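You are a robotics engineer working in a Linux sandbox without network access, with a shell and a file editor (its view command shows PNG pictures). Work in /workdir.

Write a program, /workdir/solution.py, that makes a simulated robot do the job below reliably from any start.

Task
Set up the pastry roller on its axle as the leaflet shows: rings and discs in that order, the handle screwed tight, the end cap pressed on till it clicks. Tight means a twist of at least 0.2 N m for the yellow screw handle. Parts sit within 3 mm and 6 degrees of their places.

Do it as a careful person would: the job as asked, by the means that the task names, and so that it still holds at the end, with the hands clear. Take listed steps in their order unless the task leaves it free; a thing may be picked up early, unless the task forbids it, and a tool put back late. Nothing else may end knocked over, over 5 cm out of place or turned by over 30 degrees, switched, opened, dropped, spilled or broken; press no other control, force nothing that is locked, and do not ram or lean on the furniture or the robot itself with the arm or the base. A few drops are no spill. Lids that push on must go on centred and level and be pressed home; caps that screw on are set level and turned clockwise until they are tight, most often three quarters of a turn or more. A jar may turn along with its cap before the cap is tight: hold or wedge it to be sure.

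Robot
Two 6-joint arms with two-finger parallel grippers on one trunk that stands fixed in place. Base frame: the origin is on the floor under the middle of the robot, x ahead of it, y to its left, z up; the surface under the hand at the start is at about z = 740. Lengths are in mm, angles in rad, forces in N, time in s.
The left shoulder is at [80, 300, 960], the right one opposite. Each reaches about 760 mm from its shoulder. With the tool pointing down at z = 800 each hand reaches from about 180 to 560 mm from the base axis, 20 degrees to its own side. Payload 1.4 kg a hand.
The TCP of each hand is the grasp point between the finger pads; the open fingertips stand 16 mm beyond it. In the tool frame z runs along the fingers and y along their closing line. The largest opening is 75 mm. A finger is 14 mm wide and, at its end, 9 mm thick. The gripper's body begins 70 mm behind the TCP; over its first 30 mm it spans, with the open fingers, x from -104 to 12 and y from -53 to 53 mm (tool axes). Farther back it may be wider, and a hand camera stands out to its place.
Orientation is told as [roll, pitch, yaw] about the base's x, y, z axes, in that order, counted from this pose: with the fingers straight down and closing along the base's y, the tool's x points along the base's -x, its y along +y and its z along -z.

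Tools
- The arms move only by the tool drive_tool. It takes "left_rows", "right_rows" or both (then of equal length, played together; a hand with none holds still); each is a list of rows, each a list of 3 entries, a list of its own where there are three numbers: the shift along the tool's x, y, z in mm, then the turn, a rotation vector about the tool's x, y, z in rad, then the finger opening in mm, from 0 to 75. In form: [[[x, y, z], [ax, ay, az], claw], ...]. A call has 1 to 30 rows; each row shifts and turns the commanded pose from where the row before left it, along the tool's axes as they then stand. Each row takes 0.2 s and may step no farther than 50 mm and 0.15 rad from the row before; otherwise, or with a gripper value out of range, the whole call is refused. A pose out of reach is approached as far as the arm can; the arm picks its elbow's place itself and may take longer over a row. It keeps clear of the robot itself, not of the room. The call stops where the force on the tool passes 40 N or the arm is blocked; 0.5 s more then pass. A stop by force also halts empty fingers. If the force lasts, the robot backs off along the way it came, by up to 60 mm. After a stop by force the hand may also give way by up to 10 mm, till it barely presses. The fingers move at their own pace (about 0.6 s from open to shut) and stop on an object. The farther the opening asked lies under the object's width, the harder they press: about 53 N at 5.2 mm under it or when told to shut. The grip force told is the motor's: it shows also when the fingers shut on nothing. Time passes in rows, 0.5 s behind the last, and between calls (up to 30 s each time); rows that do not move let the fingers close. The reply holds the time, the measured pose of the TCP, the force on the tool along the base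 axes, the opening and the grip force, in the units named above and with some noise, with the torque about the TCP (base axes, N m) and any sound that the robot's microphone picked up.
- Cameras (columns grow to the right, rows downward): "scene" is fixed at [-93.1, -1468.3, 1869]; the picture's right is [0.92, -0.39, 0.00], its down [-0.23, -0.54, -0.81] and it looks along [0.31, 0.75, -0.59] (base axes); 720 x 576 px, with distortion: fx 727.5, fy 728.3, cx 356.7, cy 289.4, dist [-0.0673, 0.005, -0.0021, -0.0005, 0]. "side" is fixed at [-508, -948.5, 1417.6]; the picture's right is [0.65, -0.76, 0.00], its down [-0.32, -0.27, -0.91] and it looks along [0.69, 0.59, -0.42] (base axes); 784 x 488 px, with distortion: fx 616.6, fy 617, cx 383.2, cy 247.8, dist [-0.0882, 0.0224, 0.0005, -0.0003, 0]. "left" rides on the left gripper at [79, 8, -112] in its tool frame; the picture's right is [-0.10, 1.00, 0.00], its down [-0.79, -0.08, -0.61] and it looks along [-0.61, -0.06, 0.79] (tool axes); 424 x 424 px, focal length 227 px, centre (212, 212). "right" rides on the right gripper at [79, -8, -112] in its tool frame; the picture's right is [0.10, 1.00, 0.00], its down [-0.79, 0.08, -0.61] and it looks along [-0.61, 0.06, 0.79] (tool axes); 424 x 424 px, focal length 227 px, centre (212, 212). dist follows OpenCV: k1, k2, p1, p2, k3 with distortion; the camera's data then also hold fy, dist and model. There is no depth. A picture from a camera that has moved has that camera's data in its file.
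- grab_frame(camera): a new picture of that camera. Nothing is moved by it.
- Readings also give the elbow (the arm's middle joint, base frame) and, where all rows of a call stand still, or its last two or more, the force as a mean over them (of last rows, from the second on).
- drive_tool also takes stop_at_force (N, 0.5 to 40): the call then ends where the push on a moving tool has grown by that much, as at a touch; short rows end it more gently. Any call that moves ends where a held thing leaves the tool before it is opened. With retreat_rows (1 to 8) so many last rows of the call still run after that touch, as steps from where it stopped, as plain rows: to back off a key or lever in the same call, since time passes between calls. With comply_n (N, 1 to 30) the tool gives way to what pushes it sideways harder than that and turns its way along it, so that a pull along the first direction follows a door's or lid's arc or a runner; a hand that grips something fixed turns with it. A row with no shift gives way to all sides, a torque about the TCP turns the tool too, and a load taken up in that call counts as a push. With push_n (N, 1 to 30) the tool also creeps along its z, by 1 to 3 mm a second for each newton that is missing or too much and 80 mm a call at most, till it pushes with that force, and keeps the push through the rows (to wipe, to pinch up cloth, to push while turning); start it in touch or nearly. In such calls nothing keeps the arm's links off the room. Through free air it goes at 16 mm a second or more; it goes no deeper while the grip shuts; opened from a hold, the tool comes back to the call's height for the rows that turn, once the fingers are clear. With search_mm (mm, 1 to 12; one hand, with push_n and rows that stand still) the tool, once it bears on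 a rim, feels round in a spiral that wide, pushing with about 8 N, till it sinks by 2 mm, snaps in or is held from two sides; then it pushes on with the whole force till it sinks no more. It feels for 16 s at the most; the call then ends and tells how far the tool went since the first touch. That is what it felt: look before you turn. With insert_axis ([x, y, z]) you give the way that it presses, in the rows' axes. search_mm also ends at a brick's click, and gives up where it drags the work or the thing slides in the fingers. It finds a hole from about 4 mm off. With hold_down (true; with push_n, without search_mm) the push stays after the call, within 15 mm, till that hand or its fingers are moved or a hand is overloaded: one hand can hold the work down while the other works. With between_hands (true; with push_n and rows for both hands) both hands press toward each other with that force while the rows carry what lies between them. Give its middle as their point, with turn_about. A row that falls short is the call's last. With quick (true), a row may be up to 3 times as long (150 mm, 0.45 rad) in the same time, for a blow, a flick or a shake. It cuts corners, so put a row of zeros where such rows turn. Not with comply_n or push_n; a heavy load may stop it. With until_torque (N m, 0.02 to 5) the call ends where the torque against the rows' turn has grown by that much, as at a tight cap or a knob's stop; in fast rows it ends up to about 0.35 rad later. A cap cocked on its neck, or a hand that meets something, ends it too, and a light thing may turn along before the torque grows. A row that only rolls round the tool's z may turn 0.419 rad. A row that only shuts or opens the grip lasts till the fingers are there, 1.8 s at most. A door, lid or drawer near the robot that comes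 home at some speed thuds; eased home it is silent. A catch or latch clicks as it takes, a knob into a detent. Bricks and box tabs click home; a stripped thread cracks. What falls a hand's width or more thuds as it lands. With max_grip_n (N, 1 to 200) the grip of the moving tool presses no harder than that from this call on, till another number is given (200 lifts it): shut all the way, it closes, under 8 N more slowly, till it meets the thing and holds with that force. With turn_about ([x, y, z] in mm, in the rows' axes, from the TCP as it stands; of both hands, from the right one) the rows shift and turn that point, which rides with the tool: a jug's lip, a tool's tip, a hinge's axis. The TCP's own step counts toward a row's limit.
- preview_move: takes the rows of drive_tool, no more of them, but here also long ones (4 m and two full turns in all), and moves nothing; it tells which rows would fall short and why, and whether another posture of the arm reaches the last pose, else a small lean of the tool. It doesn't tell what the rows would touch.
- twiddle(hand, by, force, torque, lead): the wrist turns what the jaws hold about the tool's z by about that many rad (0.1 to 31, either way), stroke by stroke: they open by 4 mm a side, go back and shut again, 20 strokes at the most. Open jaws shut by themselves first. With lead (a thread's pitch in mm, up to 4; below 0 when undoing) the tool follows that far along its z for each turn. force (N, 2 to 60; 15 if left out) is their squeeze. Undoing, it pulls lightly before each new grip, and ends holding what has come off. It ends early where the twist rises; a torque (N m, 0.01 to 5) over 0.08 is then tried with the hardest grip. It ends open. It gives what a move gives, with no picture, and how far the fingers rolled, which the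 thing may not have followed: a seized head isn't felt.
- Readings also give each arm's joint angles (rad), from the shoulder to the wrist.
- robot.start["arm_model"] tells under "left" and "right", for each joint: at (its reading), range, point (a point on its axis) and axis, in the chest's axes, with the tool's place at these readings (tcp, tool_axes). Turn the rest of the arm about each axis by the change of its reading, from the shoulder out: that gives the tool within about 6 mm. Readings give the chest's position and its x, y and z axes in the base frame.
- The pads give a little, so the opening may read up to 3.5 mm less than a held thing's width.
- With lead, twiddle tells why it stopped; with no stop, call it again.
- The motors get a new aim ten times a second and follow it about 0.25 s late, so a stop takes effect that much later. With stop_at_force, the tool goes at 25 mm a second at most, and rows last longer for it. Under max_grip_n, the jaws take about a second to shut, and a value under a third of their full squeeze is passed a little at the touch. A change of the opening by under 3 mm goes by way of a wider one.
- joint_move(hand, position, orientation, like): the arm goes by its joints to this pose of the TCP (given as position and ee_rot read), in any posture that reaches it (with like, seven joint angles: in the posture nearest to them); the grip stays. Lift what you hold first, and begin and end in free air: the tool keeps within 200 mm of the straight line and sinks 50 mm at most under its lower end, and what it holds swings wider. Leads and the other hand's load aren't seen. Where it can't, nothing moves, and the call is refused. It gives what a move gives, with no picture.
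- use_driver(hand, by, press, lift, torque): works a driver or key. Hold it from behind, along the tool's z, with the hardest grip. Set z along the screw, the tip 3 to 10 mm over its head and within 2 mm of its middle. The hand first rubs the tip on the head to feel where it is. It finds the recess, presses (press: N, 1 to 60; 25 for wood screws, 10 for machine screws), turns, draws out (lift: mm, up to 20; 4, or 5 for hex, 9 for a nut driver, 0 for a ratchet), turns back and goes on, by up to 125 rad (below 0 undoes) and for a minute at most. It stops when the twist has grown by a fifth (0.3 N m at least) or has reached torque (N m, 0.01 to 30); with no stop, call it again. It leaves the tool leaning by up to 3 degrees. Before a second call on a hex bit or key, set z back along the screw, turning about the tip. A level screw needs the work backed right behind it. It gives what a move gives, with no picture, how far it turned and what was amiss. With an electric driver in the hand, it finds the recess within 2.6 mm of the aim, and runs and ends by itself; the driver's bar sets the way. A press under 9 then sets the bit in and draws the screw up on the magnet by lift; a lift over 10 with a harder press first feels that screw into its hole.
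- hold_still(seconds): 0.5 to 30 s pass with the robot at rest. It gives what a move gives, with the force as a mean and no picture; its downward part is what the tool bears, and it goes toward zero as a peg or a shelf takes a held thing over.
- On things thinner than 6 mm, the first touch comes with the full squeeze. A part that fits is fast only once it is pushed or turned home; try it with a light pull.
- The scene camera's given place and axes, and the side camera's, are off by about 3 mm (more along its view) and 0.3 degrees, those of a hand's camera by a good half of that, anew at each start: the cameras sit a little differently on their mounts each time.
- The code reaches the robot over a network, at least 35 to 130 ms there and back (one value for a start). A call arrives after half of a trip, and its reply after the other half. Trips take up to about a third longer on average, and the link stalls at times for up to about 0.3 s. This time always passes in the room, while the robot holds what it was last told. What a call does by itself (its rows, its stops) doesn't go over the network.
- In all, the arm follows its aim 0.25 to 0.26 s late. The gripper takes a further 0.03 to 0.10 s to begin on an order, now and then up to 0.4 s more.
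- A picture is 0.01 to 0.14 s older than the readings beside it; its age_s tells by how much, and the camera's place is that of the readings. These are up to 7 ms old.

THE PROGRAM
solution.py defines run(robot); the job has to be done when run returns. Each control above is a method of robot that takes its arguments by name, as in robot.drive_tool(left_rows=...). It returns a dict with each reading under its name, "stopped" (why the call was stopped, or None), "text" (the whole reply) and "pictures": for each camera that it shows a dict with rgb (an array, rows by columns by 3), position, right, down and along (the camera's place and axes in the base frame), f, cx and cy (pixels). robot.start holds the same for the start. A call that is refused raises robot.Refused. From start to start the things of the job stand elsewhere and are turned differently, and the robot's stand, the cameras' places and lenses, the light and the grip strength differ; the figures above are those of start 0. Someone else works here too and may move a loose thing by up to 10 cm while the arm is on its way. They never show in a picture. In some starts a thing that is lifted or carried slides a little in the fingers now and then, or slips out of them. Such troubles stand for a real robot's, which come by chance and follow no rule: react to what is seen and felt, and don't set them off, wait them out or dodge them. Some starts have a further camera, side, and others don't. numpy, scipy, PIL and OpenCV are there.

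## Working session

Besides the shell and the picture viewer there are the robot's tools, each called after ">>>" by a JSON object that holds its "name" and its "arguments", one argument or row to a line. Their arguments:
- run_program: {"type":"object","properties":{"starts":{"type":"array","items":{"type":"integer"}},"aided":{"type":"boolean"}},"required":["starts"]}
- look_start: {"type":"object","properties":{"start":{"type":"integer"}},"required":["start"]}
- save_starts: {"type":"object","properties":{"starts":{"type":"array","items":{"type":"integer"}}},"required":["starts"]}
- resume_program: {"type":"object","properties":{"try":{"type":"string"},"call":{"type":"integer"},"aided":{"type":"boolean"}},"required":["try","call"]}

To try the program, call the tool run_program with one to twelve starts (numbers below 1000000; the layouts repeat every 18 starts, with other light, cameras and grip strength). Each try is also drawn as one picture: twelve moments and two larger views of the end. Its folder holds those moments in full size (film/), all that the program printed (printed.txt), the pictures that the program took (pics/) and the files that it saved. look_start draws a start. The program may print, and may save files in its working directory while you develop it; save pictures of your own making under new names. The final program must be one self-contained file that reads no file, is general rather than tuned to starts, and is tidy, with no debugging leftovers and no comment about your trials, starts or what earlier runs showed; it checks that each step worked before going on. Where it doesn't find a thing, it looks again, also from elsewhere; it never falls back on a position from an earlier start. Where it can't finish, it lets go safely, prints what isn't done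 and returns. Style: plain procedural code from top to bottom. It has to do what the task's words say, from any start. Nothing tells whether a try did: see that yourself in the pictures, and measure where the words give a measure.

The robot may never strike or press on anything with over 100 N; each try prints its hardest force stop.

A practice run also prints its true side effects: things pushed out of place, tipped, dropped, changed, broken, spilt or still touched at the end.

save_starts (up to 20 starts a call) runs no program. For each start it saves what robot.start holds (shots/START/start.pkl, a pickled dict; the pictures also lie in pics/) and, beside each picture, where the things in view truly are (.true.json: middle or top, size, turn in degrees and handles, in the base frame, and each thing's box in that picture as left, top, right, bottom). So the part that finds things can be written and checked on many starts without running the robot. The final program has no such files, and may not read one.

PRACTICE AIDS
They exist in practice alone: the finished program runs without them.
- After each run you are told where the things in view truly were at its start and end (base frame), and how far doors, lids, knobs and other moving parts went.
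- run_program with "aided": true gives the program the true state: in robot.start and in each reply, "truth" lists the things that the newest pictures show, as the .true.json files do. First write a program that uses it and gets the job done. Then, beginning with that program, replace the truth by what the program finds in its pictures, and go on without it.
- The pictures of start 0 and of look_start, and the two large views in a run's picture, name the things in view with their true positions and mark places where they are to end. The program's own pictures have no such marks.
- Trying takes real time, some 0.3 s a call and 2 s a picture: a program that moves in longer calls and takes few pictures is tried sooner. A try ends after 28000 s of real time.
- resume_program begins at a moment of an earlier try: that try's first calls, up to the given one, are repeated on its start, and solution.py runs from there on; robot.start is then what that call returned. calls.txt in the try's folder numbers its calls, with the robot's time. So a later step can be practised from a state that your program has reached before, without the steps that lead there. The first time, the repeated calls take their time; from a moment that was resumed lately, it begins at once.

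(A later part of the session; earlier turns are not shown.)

```bash
cd /workdir && cat src/d_survey.py src/e_looking.py
```

```text
# ---------------------------------------------------------------- finding things

def in_workspace(p):
    reach = np.minimum(*(norm(p[..., :2] - [60, 300 * side]) for side in SIDE.values()))
    inside = (p[..., 0] > 120) & (reach < 800)
    return inside & (before_leaflet(p) > 0) if "leaflet" in world else inside


def before_leaflet(p):
    """How far a point lies in front of the plane in which the leaflet leans."""
    foot, toward = world["leaflet"]
    return 0.87 * ((foot - p) @ toward + 0.57 * (p[..., 2] - TABLE_Z))


def open_mask(view, colour, known):
    """A colour's mask without the pixels that the fingers or known things account for."""
    hidden = np.zeros(view["image"].shape[:2], np.uint8)
    for points in view["in_front"] + [points for thing in known for _, points in pieces(thing)]:
        if ((points - view["p"]) @ view["R"][:, 2]).min() > 5:
            paint(hidden, view, points, 1)
    return view["masks"][colour] * (1 - cv2.dilate(hidden, np.ones((3, 3), np.uint8)))


def spot(view, kind, z, known=(), R=np.eye(3)):
    """Places at height z where a patch has this kind's colour, size and shape: (score, place), best first."""
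    colour = SHAPES[kind][0][0]
    body = np.vstack([points for c, points in SHAPES[kind] if c == colour])
    body = body[::max(1, len(body) // 40)] @ R.T
    middle = (body.min(0) + body.max(0)) / 2
    mask, ground = open_mask(view, colour, known), np.maximum(view["masks"]["table"], view["masks"]["wood"])
    pixels = np.argwhere(mask > 0)[:, ::-1].astype(float)
    if not len(pixels):
        return []
    cells = np.round((back_project(view, pixels, z + middle[2]) - middle) / 3) @ [1, 1j, 0]
    places = np.unique(cells)
    places = np.c_[3 * places.real, 3 * places.imag, np.full(len(places), z)]
    places = places[in_workspace(places)]
    if len(places):
        places = places[sample(ground, project(view, places[:, None] + middle + circle(42, 0, 10))).mean(1) > 0.15]
    if not len(places):
        return []
    corners = project(view, places[:, None] + body)
    rim = np.take_along_axis(corners, np.argmax(corners @ circle(1, 0, 16)[:, :2].T, 1)[..., None], 1)
    centre = (rim.min(1, keepdims=True) + rim.max(1, keepdims=True)) / 2
    spokes = rim - centre
    inner = np.concatenate([centre + share * spokes for share in (0.6, 0.8)], 1)
    outer = centre + spokes * (1.2 + 1.5 / (norm(spokes)[..., None] + 0.1))
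    score = sample(mask, inner).mean(1) * (1 - sample(mask, outer).mean(1)) * (norm(spokes).mean(1) > 3)
    if kind == "axle":
        score *= sample(view["masks"]["grey"], project(view, places[:, None] + circle(30, 10, 12))).mean(1)
    else:
        score *= np.minimum(1, sample(ground, outer).mean(1) / 0.5)
    found = []
    while score.max() > 0.3 and len(found) < 8:
        best = np.argmax(score)
        found.append((score[best], places[best]))
        score[norm(places - places[best]) < 36] = 0
    return found


def find_board(view):
    """The peg board as the best square of wood and parts on the table: (score, thing)."""
    grid = np.stack(np.meshgrid(np.arange(0, 900, 4.0), np.arange(-800, 800, 4.0), TABLE_Z + BOARD_TOP), -1)[:, :, 0]
    pixels, masks = project(view, grid), view["masks"]
    plan = sample(masks["wood"] + 0.7 * (masks["yellow"] - masks["table"]), pixels)
    offsets = np.stack(np.meshgrid(*[np.arange(-200, 201, 4.0)] * 2, 0), -1)[:, :, 0]
    best = (0, None)
    for yaw in np.arange(0, np.pi / 2, 0.04):
        edge = abs(offsets @ about(2, yaw)).max(-1)
        inner, outer = edge < BOARD_HALF, (edge >= BOARD_HALF) & (edge < BOARD_HALF + 20)
        score = cv2.filter2D(plan, -1, np.float32(inner / inner.sum() - 0.6 * outer / outer.sum()))
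        score *= in_workspace(grid)
        k = np.unravel_index(np.argmax(score), score.shape)
        if score[k] > best[0]:
            best = (score[k], new_thing("board", grid[k] - BOARD_TOP * UP, yaw))
    return best


def find_leaflet(view):
    """The leaning leaflet behind the board: (score, (a point of its foot, the heading toward it))."""
    yaw, distance = np.meshgrid(np.arange(-1.6, 1.61, 0.035), np.arange(170, 460, 5.0))
    along, across = heading(yaw)[..., None, :], heading(yaw + np.pi / 2)[..., None, :]
    foot = world["board"]["p"] + distance[..., None, None] * along + np.linspace(-130, 130, 27)[:, None] * across
    slope = 0.57 * along + UP
    grey = view["image"].mean(-1)
    inked = np.float32(cv2.morphologyEx(grey, cv2.MORPH_BLACKHAT, np.ones((9, 9), np.uint8)) > 35)
    face = np.concatenate([project(view, foot + height * slope) for height in range(30, 200, 20)], -2)
    score = (sample(view["masks"]["table"], project(view, foot - 12 * along)).mean(-1)
             * sample(view["masks"]["grey"], project(view, foot + 10 * slope)).mean(-1)
             * sample(view["masks"]["grey"], face).mean(-1) * np.minimum(1, 8 * sample(inked, face).mean(-1)))
    k = np.unravel_index(np.argmax(score), score.shape)
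    return score[k], (world["board"]["p"] + distance[k] * heading(yaw[k]), heading(yaw[k]))


def pegs():
    board = world["board"]
    grid = np.array([[i * PEG_PITCH, j * PEG_PITCH, PEG_SEAT] for i in (-1, 0, 1) for j in (-1, 0, 1)])
    return board["p"] + grid @ board["R"].T


def beyond_board(p):
    """How far a place lies outside the board's edge; below zero on it."""
    return abs((p - world["board"]["p"]) @ world["board"]["R"])[..., :2].max(-1) - BOARD_HALF


def from_stand(p):
    """A place in the axes of the stand's square plate, which lies in line with the leaflet."""
    toward = world["leaflet"][1]
    return (p - world["axle"]["p"]) @ np.array([toward, np.cross(UP, toward), UP]).T


def ground_at(p):
    return TABLE_Z + BOARD_TOP * (beyond_board(p) < 0)


TABLE_GRID = np.stack(np.meshgrid(np.arange(-200, 1000, 8.0), np.arange(-900, 900, 8.0), TABLE_Z), -1)[:, :, 0]


def mark_bare(view):
    """Note where a view shows the bare table. All else, but for the job's own things, counts as clutter."""
    world["bare"] |= sample(open_mask(view, "table", []), project(view, TABLE_GRID)) > 0.9
    world["bare"] |= beyond_board(TABLE_GRID) < 20
    for part in world["parts"]:
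        world["bare"] |= norm((TABLE_GRID - part["p"])[..., :2]) < RADIUS[part["kind"]] + 20
    if "axle" in world:
        world["bare"] |= abs(from_stand(TABLE_GRID)).max(-1) < STAND[0] + 20
    bare = cv2.morphologyEx(np.uint8(world["bare"]), cv2.MORPH_CLOSE, np.ones((3, 3), np.uint8))
    core = cv2.findNonZero(cv2.erode(bare, np.ones((5, 5), np.uint8)))
    clutter = cv2.fillConvexPoly(np.zeros_like(bare), cv2.convexHull(core), 1) > bare
    world["from clutter"] = 8 * cv2.distanceTransform(np.uint8(~clutter), cv2.DIST_L2, 3)


def on_map(chart, p):
    """What a chart of the table holds at these places."""
    cells = np.int32(np.round((p - TABLE_GRID[0, 0])[..., 1::-1] / 8))
    row, column = np.moveaxis(np.clip(cells, 0, np.array(chart.shape) - 1), -1, 0)
    return chart[row, column]


def fixtures():
    """The axle with all that is on it as one thing, in a list that is empty until the axle is found."""
    shape, top = SHAPES["axle"][:2], AXLE_SEAT
    for part in world["stack"]:
        shape += [(colour, points @ part["R"].T + top * UP) for colour, points in SHAPES[part["kind"]]]
        top += HEIGHT[part["kind"]]
    shape += [(colour, np.maximum(points, [-99, -99, top])) for colour, points in SHAPES["axle"][2:]
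              if points[:, 2].max() > top]
    return [{**world["axle"], "shape": shape}] if "axle" in world else []


def rests_level(kind, p):
    """Whether a part at this place has a peg's seat, the board or the table under it."""
    from_peg = norm((pegs() - p)[:, :2]).min()
    if p[2] == TABLE_Z + PEG_SEAT:
        return kind in ORDER and from_peg < 9
    return p[2] == ground_at(p) and (from_peg - 12 if p[2] > TABLE_Z else beyond_board(p)) > RADIUS[kind] - 5


def examine(view, guess, others):
    """Fit a part to a view: level on what lies under it or, where that fits clearly worse, leaning."""
    kind, half = guess["kind"], HEIGHT[guess["kind"]] / 2
    rough, coloured = fit_thing(view, guess, [8, 8, 5, 0.15, 0.15, 0.12], others)
    free = fit_closely(view, rough, [4, 4, 4, 0.1, 0.1, 0.1], others, (4, 3, 2, 2))
    fits = [{**free, "score": free["score"] - 0.12, "level": False}]
    for z in (TABLE_Z, TABLE_Z + BOARD_TOP, TABLE_Z + PEG_SEAT):
        p = back_project(view, project(view, free["p"] + half * free["R"][:, 2])[None], z + half)[0]
        p[2] = z
        if rests_level(kind, p):
            level = new_thing(kind, p, np.arctan2(free["R"][1, 0], free["R"][0, 0]))
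            fits.append({**fit_closely(view, level, [4, 4, 0, 0, 0, 0.1], others, (4, 3, 2, 2)), "level": True})
    best = max(fits, key=lambda fit: fit["score"])
    best["dbg"] = np.array([coloured] + [f["score"] for f in fits])  #D
    return {**best, "score": min(best["score"], coloured + 0.25)}


def candidates(view, kinds):
    """Rough places where a view shows something like a part of these kinds, best first."""
    found = [{**new_thing(kind, p), "score": score}
             for kind in kinds for score, p in spot(view, kind, TABLE_Z + BOARD_TOP, fixtures())]
    return sorted(found, key=lambda thing: -thing["score"])


def in_plain_sight(view, thing):
    """Whether a view shows nearly all of a thing's outline, large enough to judge it."""
    points = thing["p"] + drum(RADIUS[thing["kind"]], 0, HEIGHT[thing["kind"]], 8) @ thing["R"].T
    if norm(thing["p"] - view["p"]) > 2.2 * view["f"][0] or not in_picture(view, project(view, points)).all():
        return False
    hidden = np.zeros(view["image"].shape[:2], np.uint8)
    for front in view["in_front"]:
        paint(hidden, view, front, 255)
    return sample(hidden, project(view, points)).mean() < 20


def update_parts(view):
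    """Bring the list of loose parts in line with a hand camera's view."""
    seen = []
    for guess in candidates(view, set(world["wanted"])):
        sight = view["p"] - guess["p"]
        steepness = sight[2] / norm(sight)
        if in_plain_sight(view, guess) and steepness > 0.3 and all(norm(p["p"] - guess["p"]) > 20 for p in seen):
            part = examine(view, guess, fixtures())
            if part["score"] > 0.72:
                seen.append({**part, "score": part["score"] - norm(sight) / 2000 - 0.25 * (1 - steepness)})
    for part in world["parts"]:
        part["score"] -= 0.2 * in_plain_sight(view, part)
    kept = []
    for part in sorted(seen + world["parts"], key=lambda part: -part["score"]):
        room = sum(other["kind"] == part["kind"] for other in kept) < world["wanted"].count(part["kind"])
        if room and part["score"] > 0.25 and all(norm((other["p"] - part["p"])[:2]) > 25 for other in kept):
            kept.append(part)
    world["parts"] = kept
    mark_bare(view)

# ---------------------------------------------------------------- looking with the hands

def place_camera(hand, view):
    """Put a hand's view where the arm model has it, with the hand and its load in the foreground."""
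    arm = arms[hand]
    view["p"], view["R"] = camera_pose(hand, view["q"], view["play"], arm["errors"])
    p, R, _ = forward(hand, link_angles(view["q"], view["play"], arm["errors"]), arm["errors"])
    near = finger_pair(FINGER, arm["width"]) + [PALM]
    if arm["held"]:
        held = arm["held"]
        near.append(held["p"] + drum(RADIUS[held["kind"]] + 1, -1, HEIGHT[held["kind"]] + 1) @ held["R"].T)
    view["in_front"] = [p + points @ R.T for points in near]
    return view


def photograph(robot, hand):
    view = develop(robot.grab_frame(camera=hand)["pictures"][hand], hand)
    place, axes = arms[hand]["told"]
    R = view["R"] @ axes.T
    view.update(q=inverse(hand, view["p"] - R @ place, R, AS_READ), play=arms[hand]["play"])
    return place_camera(hand, view)


def from_the_tool(hand, view):
    """The same view in the tool's own frame."""
    return {**view, "p": arms[hand]["camera"][0], "R": arms[hand]["camera"][1], "in_front": []}


def find_fingertips(hand, views):
    """Correct the camera's place on the hand by where it sees the open fingertips."""
    tips = [new_thing("fingertips", [0, 0, 0])]
    fits = [align(from_the_tool(hand, view), tips, [0.0], [2, 2, 2, 0, 0, 0], (), (8, 5, 3, 2)) for view in views]
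    best = max(fits, key=lambda fit: fit[2][0])[0]
    arms[hand]["camera"] = best["p"], best["R"]


def turn_onto_board(view):
    """Turn a roughly placed camera until the board lies where the picture shows it."""
    board, steps = world["board"], np.linspace(-1, 1, 9)
    square = np.array([[x, y, 0] for x in steps for y in steps])
    rim = square[abs(square).max(1) == 1]
    inner, outer = 108 * square + BOARD_TOP * UP, np.vstack([140 * rim, 160 * rim])
    wood = cv2.blur(view["masks"]["wood"] + view["masks"]["yellow"] - view["masks"]["table"], (5, 5))
    nods, rolls = np.arange(-0.22, 0.23, 0.02), np.arange(-0.15, 0.16, 0.05)
    turns = np.array([rotation(view["R"] @ [a, b, c]) for a in nods for b in nods for c in rolls])
    inner, outer = (sample(wood, project(view, (board["p"] + points @ board["R"].T - view["p"]) @ turns + view["p"]))
                    for points in (inner, outer))
    return {**view, "R": turns[np.argmax(inner.mean(1) - 0.7 * outer.mean(1))] @ view["R"]}


def refit_arm(hand):
    """Fit the arm's errors, and the axle's place, to all camera poses that its pictures have shown."""
    arm = arms[hand]
    q, play, p, R, axle, weights = map(np.array, zip(*arm["sightings"]))
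    anchor = world["axle"]["p"][:2] if "axle" in world else np.zeros(2)

    def misfit(x):
        model_p, model_R = camera_pose(hand, q, play, x[2:] * ERROR_SPREAD)
        miss = np.c_[model_p - p, rotation_vector(model_R @ np.swapaxes(R, 1, 2)), anchor + 10 * x[:2] - axle]
        return np.r_[turned(weights, miss).ravel(), x]

    x = least_squares(misfit, np.r_[0, 0, arm["errors"] / ERROR_SPREAD], loss="soft_l1", f_scale=2, max_nfev=12).x
    say("  refit", len(q), misfit(x)[8 * len(q) - 8:8 * len(q)], "rms %.2f" % misfit(x)[:-26].std())  #D
    arm["errors"] = x[2:] * ERROR_SPREAD
    if "axle" in world:
        world["axle"] = {**world["axle"], "p": np.r_[anchor + 10 * x[:2], TABLE_Z]}


def landmarks():
    """The things on which a camera's pose is measured, how far each may be off, and what else may hide them."""
    things, others = [world["board"]] + fixtures(), []
    spreads = [0.0, [6, 6, 0, 0, 0, 0]][:len(things)]
    for part in world["parts"]:
        peg = pegs()[np.argmin(norm(pegs() - part["p"]))]
        if part["level"] and norm(peg - part["p"]) < 4 and part["kind"] == "disc" and "disc" not in world["moved"]:
            things.append({**part, "p": peg})
            spreads.append([0.2, 0.2, 0, 0, 0, 0.03])
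        else:
            others.append(part)
    return things, spreads, others


def measure(view, experience):
    """Where a view shows its camera and the axle to be, with the weights of these figures; None if it cannot tell.

    The fewer pictures the arm model rests on, the farther from its forecast the camera is sought.
    """
    things, spreads, others = landmarks()
    fits = [align(view, things, spreads, [5] * 3 + [0.02] * 3, others, (5, 3, 2, 2))]
    for rough in [view] + ([turn_onto_board(view)] if experience < 12 else []):
        rough = align(rough, things, [0.0] * len(things), [20] * 3 + [0.08] * 3, others, (16, 12, 8, 6, 4))[0]
        fit = align(rough, things, spreads, [15] * 3 + [0.05] * 3, others, (4, 3, 2, 2))
        if experience < 3 or (fit[0]["support"] > 1.15 * fits[0][0]["support"] + 20 and fit[2].max() > 0.55):
            fits.append(fit)
    seen, fitted, shares, covariance = max(fits[experience < 3:], key=lambda fit: fit[0]["support"])
    say("  bearing", seen["p"] - view["p"], rotation_vector(seen["R"] @ view["R"].T) * 57.3, shares, [int(f[0]["support"]) for f in fits])  #D
    if shares[0] < 0.25 and (experience < 3 or shares.max() < 0.55):
        return None
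    chosen = np.r_[0:6, 12, 13] if "axle" in world else np.r_[0:8]
    noise = covariance[np.ix_(chosen, chosen)] * 2 + np.diag([0.35] * 3 + [0.0015] * 3 + [0.2] * 2) ** 2
    weights = np.linalg.inv(np.linalg.cholesky(noise))
    weights[6:] *= "axle" in world and shares[1] > 0.45
    axle = fitted[1]["p"][:2] if "axle" in world else np.zeros(2)
    return view["q"], view["play"], seen["p"], seen["R"], axle, weights


def take_bearing(hand, view):
    """Learn more about the arm's errors from a view of the board or the axle, and place the view anew."""
    sighting = measure(view, len(arms[hand]["sightings"]))
    if sighting:
        arms[hand]["sightings"].append(sighting)
        refit_arm(hand)
        place_camera(hand, view)


def find_axle(views):
    """The axle as the yellow collar and rod that fit best in several views at once."""
    best = (0.3, None)
    for view in views:
        for _, p in spot(view, "axle", TABLE_Z)[:3]:
            axle, shares = new_thing("axle", p), []
            for other, spread in zip([view] + views, [8] + [2] * len(views)):
                _, (axle,), (share,), _ = align(other, [axle], [[spread, spread, 0, 0, 0, 0]])
                shares.append(share)
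            score = np.mean(sorted(shares[1:])[-3:])
            say("  axle?", axle["p"], np.array(shares))  #D
            if score > best[0]:
                best = (score, axle)
    return best[1]


def outward(hand, p):
    """The heading from an arm's shoulder to a place."""
    return np.arctan2(p[1] - 300 * SIDE[hand], p[0] - 60)


def viewpoints(hand, target, near, far, count=900):
    """Free postures from which the hand's camera has the target in the upper half of its picture."""
    arm, draw = arms[hand], np.random.default_rng(len(arms[hand]["sightings"])).uniform
    R = attitude(outward(hand, target) + draw(-1, 1, count), draw(-0.15, 0.75, count))
    rays = np.c_[draw(-0.3, 0.3, count), draw(-0.5, -0.15, count), np.ones(count)]
    rays *= (draw(near, far, count) / norm(rays))[:, None]
    q = inverse(hand, target - turned(R, arm["camera"][0] + rays @ arm["camera"][1].T), R, arm["errors"])
    return q[clearance(hand, q, 75, floor=TABLE_Z + 40) > usual_margin(hand) + 4]


def look_at(robot, hand, target, near, far, unlike=()):
    """Take a picture of a place from a posture that is near at hand, or else unlike the given ones."""
    options = viewpoints(hand, target, near, far)
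    merit = -norm(options - arms[hand]["q"])
    if len(unlike):
        merit = 0.2 * merit + norm((options[:, None] - np.array(unlike)) * [2, 1.5, 1.5, 1, 1, 0.7]).min(1)
    for goal in options[np.argsort(-merit)[:4]]:
        if travel(robot, hand, goal):
            view = photograph(robot, hand)
            if len(arms[hand]["sightings"]) == 0:
                find_fingertips(hand, [view])
            take_bearing(hand, view)
            return view
    return None


def calibrate(robot, hand):
    """Learn where the hand truly is from pictures of the board and the axle, and find the parts on the way."""
    arm, views, known = arms[hand], [], world["parts"]

    def look(target, near, far):
        view = look_at(robot, hand, target, near, far, [view["q"] for view in views])
        views.extend([view] if view else [])

    def review():
        """Go through all pictures again with what is known by now. True once the axle is found."""
        find_fingertips(hand, views)
        for _ in range(2):
            sightings = [measure(place_camera(hand, view), len(arm["sightings"])) for view in views]
            arm["sightings"] = list(filter(None, sightings)) or arm["sightings"]
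            refit_arm(hand)
            if not world["stack"] and (axle := find_axle([place_camera(hand, view) for view in views])):
                world["axle"] = axle
        world["parts"] = [dict(part) for part in known]
        for view in views:
            update_parts(place_camera(hand, view))
        return "axle" in world

    for attempt in range(24):
        if len(arm["sightings"]) >= 4 and review():
            break
        aside = 170 * heading(np.float64(2.4 * attempt)) * (len(arm["sightings"]) >= 4)
        look(world["board"]["p"] + aside, 330, 560)
    else:
        raise Unfinished(f"the {hand} hand's camera does not find the board and the axle")
    for _ in range(4):
        look(world["board"]["p"], 190, 300)
        look((world["axle"]["p"] + 0.4 * world["board"]["p"]) / 1.4 + 30 * UP, 240, 380)
    review()
```

```bash
cd /workdir && cat src/f_handling.py
```

```text
# ---------------------------------------------------------------- picking up

PAD = np.array([0.0, 0.0, 5.0])
GRIP_HEIGHT = {"white": 5, "disc": 5, "orange": 9, "green": 9, "blue": 9, "handle": 36, "cap": 8}
GRIP_WIDTH = {"white": 56, "disc": 52, "orange": 48, "green": 48, "blue": 48, "handle": 24, "cap": 28}
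TILTS = np.radians([-20, -10, 0, 10, 20, 25, 30, 35, 40, 45, 50, 55, 60])


def swing_to(axis, start=UP):
    """The least rotation that takes the start direction to this axis."""
    cross = np.cross(start, axis)
    return rotation(cross / np.sinc(np.arctan2(norm(cross), start @ axis) / np.pi))


def open_for(kind):
    return min(75, GRIP_WIDTH[kind] + 20)


def grasp_pose(part, yaw, tilt):
    """The tool pose that takes a part across its axis, with the fingertips just clear of the ground."""
    axis = part["R"][:, 2]
    R = swing_to(axis) @ attitude(yaw, tilt)
    tips = (np.array([[x, y, 16] for x in (-6, 7) for y in (-0.5, 0.5)]) * [1, GRIP_WIDTH[part["kind"]] + 6, 1] - PAD)
    tips = part["p"] + tips @ np.swapaxes(R, -1, -2)
    lowest = part["p"][2] - RADIUS[part["kind"]] * norm(axis[:2])
    # Fingertips that reach under a white ring would pinch the disc that it is put on.
    ground = np.maximum(ground_at(tips), lowest - (3 if part["kind"] == "white" else 8 if part.get("level", True) else 1))
    height = np.maximum(GRIP_HEIGHT[part["kind"]], (ground + 1.5 - tips[..., 2]).max(-1) / axis[2])
    return part["p"] + height[..., None] * axis - R @ PAD, R


def in_tool(part, p, R):
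    return {"kind": part["kind"], "p": (part["p"] - p) @ R, "R": R.T @ part["R"]}


def in_base(hand):
    (p, R), held = tool_pose(hand), arms[hand]["held"]
    return {"kind": held["kind"], "p": p + R @ held["p"], "R": R @ held["R"]}


def carry_pose(held, place, yaw):
    """The tool pose, heading along yaw, that has the held part upright at this place."""
    level = attitude(0.0, np.arctan2(-held["R"][0, 2], -held["R"][2, 2]))
    R = about(2, yaw) @ swing_to(UP, level @ held["R"][:, 2]) @ level
    return place - R @ held["p"], R


def next_seat():
    """Where the next part of the roller belongs."""
    return world["axle"]["p"] + (AXLE_SEAT + sum(HEIGHT[part["kind"]] for part in world["stack"])) * UP


def entry_of(kind):
    """Where a part's underside first meets what it goes onto."""
    return next_seat() if kind == "cap" else world["axle"]["p"] + AXLE_TIP * UP


def best_carry(hand, held, places, skip=None):
    """The heading from which the held part is best brought to all these places: (merit, yaw)."""
    turns = np.radians(np.arange(-80, 81, 10))
    yaws, room = outward(hand, places[0]) + turns, 15
    for place in places:
        q = inverse(hand, *carry_pose(held, place, yaws), arms[hand]["errors"])
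        room = np.minimum(room, clearance(hand, q, GRIP_WIDTH[held["kind"]] + 8, None, skip))
    merit = np.where(room > 0, 0.5 * room - 4 * turns ** 2, -99)
    return merit.max(), yaws[np.argmax(merit)]


def widest_stroke(hand, held):
    """The widest clockwise stroke of the handle, in whole sixths of a turn: (merit, first heading, last heading)."""
    yaws, room = outward(hand, next_seat()) + np.radians(np.arange(-100, 101, 5)), 99
    for place in (entry_of("handle") + 22 * UP, entry_of("handle") - 13 * UP):
        q = inverse(hand, *carry_pose(held, place, yaws), arms[hand]["errors"])
        room = np.minimum(room, clearance(hand, q, open_for("handle"), slack=0.1))
    for steps in (24, 12):
        starts = [k for k in range(steps, len(yaws)) if room[k - steps:k + 1].min() > 4]
        if starts:
            first = starts[len(starts) // 2]
            return steps - 20 + min(len(starts), 3), yaws[first], yaws[first - steps]
    return -99, None, None


def onto_axle(hand, held):
    """How well, and from which heading, the held part can be put on the axle; the merit is -99 if not at all."""
    kind = held["kind"]
    if kind == "handle":
        return widest_stroke(hand, held)[:2]
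    return best_carry(hand, held, [entry_of(kind) + 22 * UP, entry_of(kind) - (7 if kind == "cap" else 14) * UP])


def grasp_options(hand, part, skip=None):
    """Ways for a hand to take a part, best first: (merit, yaw, tilt).

    A disc is taken between two lobes. The handle is best taken on its flats, but the fingers can turn it there.
    """
    kind, ahead = part["kind"], outward(hand, part["p"])
    own = swing_to(part["R"][:, 2]).T @ part["R"]
    square = np.arctan2(own[1, 0], own[0, 0]) + (kind == "disc") * np.pi / 12 - ahead
    step = np.pi / 6 if kind == "disc" else np.pi / 18
    turns = wrap(square, step) * (kind in SYMMETRY) + step * np.arange(-10, 11)
    askew = abs(wrap(turns - square, np.pi / 3)) * (kind == "handle")
    usable = (abs(turns) < 1.8) & (askew < 0.4)
    turn, askew, tilt = np.array([[*pair, tilt] for pair in zip(turns[usable], askew[usable]) for tilt in TILTS]).T
    p, R = grasp_pose(part, ahead + turn, tilt)
    postures = inverse(hand, p + np.multiply.outer([0, 20, 45], UP)[:, None], np.array([R] * 3), arms[hand]["errors"])
    room = clearance(hand, postures, open_for(kind), None, skip or part).min(0)
    bite = (HEIGHT[kind] - 3.5 * (kind == "disc") - (p + R @ PAD - part["p"]) @ part["R"][:, 2]
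            + 11 * np.cos(tilt) + 7 * np.sin(tilt))
    merit = np.minimum(room, 10) - 3 * turn ** 2 + np.minimum(bite, 9) - 12 * abs(tilt - 0.55) - 25 * askew
    return sorted(zip(merit[room > 1], (ahead + turn)[room > 1], tilt[room > 1]), reverse=True)


def plan_direct(hand, part, skip=None):
    """The best grasp with which this hand can also put the part on the axle: (merit, yaw, tilt) or None."""
    kind, plans = part["kind"], {}
    for merit, yaw, tilt in grasp_options(hand, part, skip):
        if tilt not in plans:
            held = in_tool(part, *grasp_pose(part, yaw, tilt))
            plans[tilt] = (merit + onto_axle(hand, held)[0], yaw, tilt)
    return max((plan for plan in plans.values() if plan[0] > -50), default=None)


def free_places(kind, skip=None):
    """Empty pegs, or for the handle and the cap empty cells between them."""
    board = world["board"]
    cells = np.array([[x, y, 0] for x in (-1, 1) for y in (-1, 1)]) * PEG_PITCH / 2 + BOARD_TOP * UP
    return [place for place in (pegs() if kind in ORDER else board["p"] + cells @ board["R"].T)
            if all(norm((other["p"] - place)[:2]) > RADIUS[kind] + RADIUS[other["kind"]] + 8
                   for other in world["parts"] if other is not skip)]


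def ease_from(kind, place, skip=None):
    """How well a part could be taken from this place straight to the axle; -99 if not at all."""
    plans = [plan_direct(hand, new_thing(kind, place), skip) for hand in SIDE]
    return max((plan[0] for plan in plans if plan), default=-99)


def readiness(hand):
    """The merit of using a hand that is calibrated, or already at work."""
    return 8 * bool(arms[hand]["sightings"]) + 2 * (hand == world["at work"])


def plan_relay(part):
    """How to bring a part to a place on the board from where it can go on the axle: (hand, yaw, tilt, place)."""
    onward = [(ease_from(part["kind"], place, part), place) for place in free_places(part["kind"], part)]
    best = (-50, None)
    for hand in SIDE:
        tried = set()
        for merit, yaw, tilt in grasp_options(hand, part):
            if tilt not in tried:
                tried.add(tilt)
                held = in_tool(part, *grasp_pose(part, yaw, tilt))
                for further, place in onward:
                    total = merit + further + best_carry(hand, held, [place, place + 30 * UP], part)[0]
                    total += readiness(hand)
                    if total > best[0]:
                        best = (total, (hand, yaw, tilt, place))
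    return best[1]


def plan(part):
    """The hand and grasp for a part and, where it cannot go straight on the axle, a place to set it down first."""
    direct = [(found[0] + readiness(hand), hand, *found[1:]) for hand in SIDE if (found := plan_direct(hand, part))]
    return (*max(direct)[1:], None) if direct else plan_relay(part)


def ready(robot, hand):
    """Get the other arm out of the way, and this one fit for work."""
    other = "left" if hand == "right" else "right"
    if world["at work"] != hand and not park(robot, other):
        raise Unfinished(f"the {other} arm cannot be moved out of the way")
    world["at work"] = hand
    if not arms[hand]["sightings"]:
        calibrate(robot, hand)


def go_to(robot, hand, p, R):
    return travel(robot, hand, inverse(hand, p, R, arms[hand]["errors"]))


def forget(part):
    world["parts"] = [other for other in world["parts"] if other is not part]


def draw_back(robot, hand):
    """Take the empty hand up or back, whichever has more room."""
    arm, (p, R) = arms[hand], tool_pose(hand)
    ways = np.array([45 * UP, 30 * UP - 30 * R[:, 2], -55 * R[:, 2]])
    room = clearance(hand, inverse(hand, p + ways, np.array([R] * 3), arm["errors"]), arm["claw"], slack=0.0)
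    if room.max() > -99:
        glide(robot, hand, p + ways[np.argmax(room)], R)


def let_go(robot, hand):
    arm = arms[hand]
    relax(robot, hand)
    set_claw(robot, hand, open_for(arm["held"]["kind"]) if arm["held"] else 75)
    arm["held"] = None
    draw_back(robot, hand)


def gripping(hand):
    """Whether the fingers stand as wide as the part that they should hold."""
    arm = arms[hand]
    return bool(arm["held"]) and abs(arm["width"] - GRIP_WIDTH[arm["held"]["kind"]] + 3) < 9


def check_hold(hand, view):
    """Whether the part is still in the fingers; notes how it now sits there."""
    if not gripping(hand):
        return False
    held, view = arms[hand]["held"], from_the_tool(hand, view)
    best = fit_closely(view, held, [0.7, 0.5, 0.7, 0.01, 0.01, 0.05], (), (2, 2))
    kept = best["score"]
    shifts = [(0, 0, 0), (-4, 2, 0), (4, -2, 0), (3, 5, 0), (-3, -5, 0), (0, 0, 0.25), (0, 0, -0.25)]
    for enough, shifts in ((0.9, shifts), (0.8, 2 * np.array(shifts[1:] + [(4, 2, 0), (-4, -2, 0)]))):
        for x, z, lean in shifts if best["score"] < enough else []:
            for turn in (0, SYMMETRY[held["kind"]] / 2) if held["kind"] in SYMMETRY else (0,):
                guess = nudged({**held, "R": held["R"] @ about(2, turn)}, np.array([x, 0, z, 0, lean, 0]))
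                slid = fit_closely(view, guess, [3, 0.7, 3, 0.02, 0.1, 0.1], (), (5, 3, 2, 2))
                if slid["score"] > max(best["score"], kept + 0.06):
                    best = slid
    say("  hold", held["p"], best["p"] - held["p"], best["R"][:, 2] - held["R"][:, 2], "%.2f %.2f" % (kept, best["score"]), arms[hand]["width"])  #D
    arms[hand]["held"] = best
    return True


def confirm(robot, hand, part):
    """Look at a part from close by and bring the list of parts up to date. True if it lies as it was seen."""
    view = photograph(robot, hand)
    take_bearing(hand, view)
    seen = examine(view, part, fixtures() + [other for other in world["parts"] if other is not part])
    say("  seen", part["kind"], seen["p"], seen["p"] - part["p"], seen["R"][:, 2], "%.2f" % seen["score"], seen["level"], seen["dbg"])  #D
    same = norm(seen["p"] - part["p"]) < 10 and norm(seen["R"][:, 2] - part["R"][:, 2]) < 0.15
    forget(part)
    if seen["score"] > 0.55:
        part.update(seen, score=1.2)
        world["parts"].append(part)
    update_parts(view)
    return same and seen["score"] > 0.55


def pick(robot, hand, part, yaw, tilt):
    """Take a part. False if it is no longer as it was seen, or the fingers did not get it."""
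    arm, kind, before = arms[hand], part["kind"], part["R"]
    p, R = grasp_pose(part, yaw, tilt)
    arm["claw"] = open_for(kind)
    if not (go_to(robot, hand, p + 45 * UP, R) and confirm(robot, hand, part)):
        return False
    if kind in SYMMETRY:
        yaw += wrap(rotation_vector(part["R"] @ before.T)[2], SYMMETRY[kind])
    p, R = grasp_pose(part, yaw, tilt)
    if clearance(hand, inverse(hand, p, R, arm["errors"])[None], arm["claw"], None, part, slack=0.02) < -2:
        say("  no room")  #D
        return False
    glide(robot, hand, p + (HEIGHT[kind] / 4 + 14) * UP, R)
    glide(robot, hand, p + 2 * UP, R, step=6)
    settle(robot, hand, p, R, across=1.5)
    set_claw(robot, hand, 0)
    held = arm["held"] = in_tool(part, *tool_pose(hand))
    held["p"][1] = -HEIGHT[kind] / 2 * held["R"][1, 2]
    if kind == "handle":
        held["R"] = held["R"] @ about(2, -wrap(np.arctan2(held["R"][1, 0], held["R"][1, 1]), np.pi / 3))
    forget(part)
    say("  grip", arm["width"], tool_pose(hand)[0] - p)  #D
    if gripping(hand):
        glide(robot, hand, p + 14 * UP, R, step=5, push=0)
        glide(robot, hand, p + 40 * UP, R)
    return check_hold(hand, photograph(robot, hand))


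def line_up(robot, hand, place, yaw):
    """Bring the held part to just over a place. Gives the tool pose that has it at that place, or None."""
    arm = arms[hand]
    if not go_to(robot, hand, *carry_pose(arm["held"], place + 22 * UP, yaw)):
        return None
    for gap in (10, 4):
        view = photograph(robot, hand)
        if not check_hold(hand, view):
            return None
        if gap == 10:
            take_bearing(hand, view)
        p, R = carry_pose(arm["held"], place, yaw)
        glide(robot, hand, p + gap * UP, R, step=6)
    settle(robot, hand, p + 4 * UP, R)
    return (p, R) if gripping(hand) else None


def stir(robot, hand, p, R, radii, push):
    """Feel round in widening circles, bearing down lightly, until the held part sinks in."""
    rest = tool_pose(hand)[0][2]
    for radius in radii:
        places = np.r_[p[:2], rest] + np.vstack([circle(radius, 0, 12), np.zeros((1, 3))])
        trace(robot, hand, places, np.array([R] * len(places)), push=push)
        say("  stir", radius, tool_pose(hand)[0] - p, arms[hand]["force"])  #D
        if tool_pose(hand)[0][2] < rest - 3:
            return True
    return False


def sink(robot, hand, p, R, radii):
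    """Lower the held part to this pose over a rim that it may catch on."""
    glide(robot, hand, p, R, step=3, push=0)
    say("  sink", tool_pose(hand)[0] - p, arms[hand]["force"])  #D
    return tool_pose(hand)[0][2] < p[2] + 4 or stir(robot, hand, p, R, radii, 4)


def set_down(robot, hand, place):
    """Put the held part on a peg or on the board. False if it cannot be brought there."""
    arm = arms[hand]
    kind = arm["held"]["kind"]
    merit, yaw = best_carry(hand, arm["held"], [place, place + 30 * UP])
    pose = line_up(robot, hand, place + 8 * UP, yaw) if merit > -50 else None
    if pose is None:
        return False
    p, R = pose
    fingertips = p[2] + 16 * R[2, 2] - 7 * abs(R[2, 0])
    sink(robot, hand, p - min(7.5, fingertips - TABLE_Z - BOARD_TOP - 1) * UP, R, (2, 4))
    world["parts"].append({**new_thing(kind, place), "score": 0.6, "level": True})
    world["moved"].add(kind)
    let_go(robot, hand)
    return True


def put_aside(robot, hand):
    """Free the hand: set what it holds down on the board, or just open it if the part is gone."""
    arm = arms[hand]
    if gripping(hand):
        for place in sorted(free_places(arm["held"]["kind"]), key=lambda place: norm(place - tool_pose(hand)[0])):
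            if not gripping(hand) or set_down(robot, hand, place):
                break
    if arm["held"] and not gripping(hand):
        world["last seen"][arm["held"]["kind"]] = np.r_[tool_pose(hand)[0][:2], TABLE_Z]
        let_go(robot, hand)


# ---------------------------------------------------------------- parts that are missing or out of reach

def is_missing(kind):
    return sum(part["kind"] == kind for part in world["parts"]) < world["wanted"].count(kind)


def look_over(robot, place):
    """Look at a place on the table with whichever hand can, and list the parts there."""
    for hand in sorted(SIDE, key=lambda hand: hand != world["at work"]):
        if len(viewpoints(hand, place, 240, 430)):
            ready(robot, hand)
            arms[hand]["claw"] = 75
            view = look_at(robot, hand, place, 240, 430)
            if view:
                return update_parts(view)


def hints(robot, kind):
    """Places where the fixed cameras show something like this part that is not yet accounted for."""
    park(robot, world["at work"])
    found = []
    for camera in world["fixed cameras"]:
        view = develop(robot.grab_frame(camera=camera)["pictures"][camera], camera)
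        found += spot(view, kind, TABLE_Z + BOARD_TOP, fixtures())[:4]
    return [p for _, p in sorted(found, key=lambda hint: -hint[0])
            if all(norm((part["p"] - p)[:2]) > 30 for part in world["parts"])]


def search(robot, kind):
    """Look for a part: where it was last, where the fixed cameras suggest, then all round the board."""
    def visit(places):
        for place in places:
            if is_missing(kind):
                say(" SEARCH", kind, place)  #D
                look_over(robot, place)

    visit([world["last seen"].pop(kind)] if kind in world["last seen"] else [])
    visit(hints(robot, kind) if is_missing(kind) else [])
    around = np.vstack([np.zeros(3), circle(200, 0, 6), circle(340, 0, 8)]) + world["board"]["p"]
    visit(around[in_workspace(around)])
    if not any(part["kind"] == kind for part in world["parts"]):
        raise Unfinished(f"the {NAMES[kind]} is not to be found")


def slides_freely(part, pull):
    """Whether a part can slide this far over the table without meeting anything."""
    way = part["p"] + np.linspace(0.2, 1, 9)[:, None] * pull
    room = [beyond_board(way), outside(abs(from_stand(way)[:, :2]) - STAND[:2]), before_leaflet(way),
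            on_map(world["from clutter"], way) * on_map(world["bare"], way)]
    room += [norm((way - other["p"])[:, :2]) - RADIUS[other["kind"]] for other in world["parts"] if other is not part]
    return np.min(room) > RADIUS[part["kind"]] + 3


def hooked(part, R):
    """The TCP's place when a corner of the shut fingertips rests in a ring's hole."""
    return part["p"] + max(HEIGHT[part["kind"]] - 6, 4) * UP - R @ FINGERTIP[0]


def plan_drag(part):
    """How a fingertip can draw a ring to where it can be gripped: (hand, tool axes, pull) or None."""
    pulls = [pull for length in (30, 50, 75, 100) for pull in circle(length, 0, 20) if slides_freely(part, pull)]
    gains = [max([-99] + [option[0] for hand in SIDE for option in grasp_options(hand, moved, part)[:1]])
             for moved in (new_thing(part["kind"], part["p"] + pull) for pull in pulls)]
    turn, tilt, roll = (grid.ravel() for grid in np.meshgrid(np.arange(-1.2, 1.3, 0.15), np.arange(0.3, 1.1, 0.08),
                                                             np.arange(-0.6, 0.7, 0.15)))
    best = (-30, None)
    for hand in SIDE:
        R = attitude(outward(hand, part["p"]) + turn, tilt) @ about(2, roll)

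        def room(shift, axes):
            q = inverse(hand, hooked(part, axes) + shift, axes, arms[hand]["errors"])
            return clearance(hand, q, 0, None, part, slack=0.03)

        R = R[np.minimum(room(0 * UP, R), room(45 * UP, R)) > 1]
        for gain, pull in zip(gains, pulls) if len(R) else []:
            least = np.min([room(shift, R) for shift in (0 * UP, pull / 2, pull, pull + 30 * UP)], 0)
            merit = np.where(least > 1, gain + np.minimum(least, 12) - 10 * abs(R[:, 2, 1]) - norm(pull) / 25, -99)
            if merit.max() > best[0]:
                best = (merit.max(), (hand, R[np.argmax(merit)], pull))
                world['dbg'] = (gain, least[np.argmax(merit)])  #D
    return best[1]


def drag(robot, part):
    """Draw a ring that no hand can grip to a better place, with a fingertip in its hole."""
    way = plan_drag(part) if part["kind"] != "handle" else None
    if way is None:
        raise Unfinished(f"the {NAMES[part['kind']]} lies out of reach")
    hand, R, pull = way
    say("DRAG", hand, part["p"], pull, R[:, 2], R[2, 1])  #D
    if hand != world["at work"]:
        return ready(robot, hand)
    arms[hand]["claw"] = 60
    if not (go_to(robot, hand, hooked(part, R) + 45 * UP, R) and confirm(robot, hand, part)):
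        return
    set_claw(robot, hand, 0, force=10)
    p = hooked(part, R)
    glide(robot, hand, p + 12 * UP, R)
    settle(robot, hand, p + 12 * UP, R, across=1.5, upright=3)
    glide(robot, hand, p, R, step=4, push=3)
    say("  hooked", tool_pose(hand)[0] - p, arms[hand]["force"])  #D
    glide(robot, hand, p + pull, R, step=4, push=3)
    say("  drawn", tool_pose(hand)[0] - p - pull, arms[hand]["force"])  #D
    glide(robot, hand, p + pull + 40 * UP, R, step=8)
    part["p"] = world["last seen"][part["kind"]] = part["p"] + pull
    set_claw(robot, hand, 60)
    confirm(robot, hand, part)


def fetch(robot, kind):
    """Get a part of this kind into a hand that can put it on the axle; gives that hand."""
    for _ in range(10):
        if is_missing(kind):
            search(robot, kind)
        options = [(plan(part), part) for part in world["parts"] if part["kind"] == kind]
        way, part = min(options, key=lambda option: 2 if option[0] is None else option[0][3] is not None)
        world["last seen"][kind] = part["p"]
        say("PLAN", kind, part["p"], way)  #D
        if way is None:
            drag(robot, part)
            continue
        hand, yaw, tilt, place = way
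        if hand != world["at work"]:
            ready(robot, hand)
        elif pick(robot, hand, part, yaw, tilt):
            if place is None:
                return hand
            set_down(robot, hand, place)
        put_aside(robot, hand)
    raise Unfinished(f"the {NAMES[kind]} cannot be picked up")


# ---------------------------------------------------------------- putting parts on

def slide_on(robot, hand, p, R):
    """Thread the held ring or disc on the axle and take it down as far as the hand has room. True once it is on."""
    tip, seat = entry_of(arms[hand]["held"]["kind"]), next_seat()
    if not sink(robot, hand, p - 8 * UP, R, (2, 4, 6)):
        return False
    if not sink(robot, hand, p - min(24, tip[2] - seat[2] - 1) * UP, R, (1.5, 2.5, 3.5)):
        return check_hold(hand, photograph(robot, hand)) and in_base(hand)["p"][2] < tip[2] - 11
    fingertips = p[2] + 16 * R[2, 2] - 7 * abs(R[2, 0])
    deepest = min(min(fingertips, tip[2]) - seat[2] - 2, ((tip - p) @ R[:, 2] + 58) / -R[2, 2])
    if deepest > 26:
        glide(robot, hand, p - deepest * UP, R, step=8, push=0, stop_at_force=20)
    say("  down", deepest, tool_pose(hand)[0] - p, arms[hand]["force"])  #D
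    return True
```

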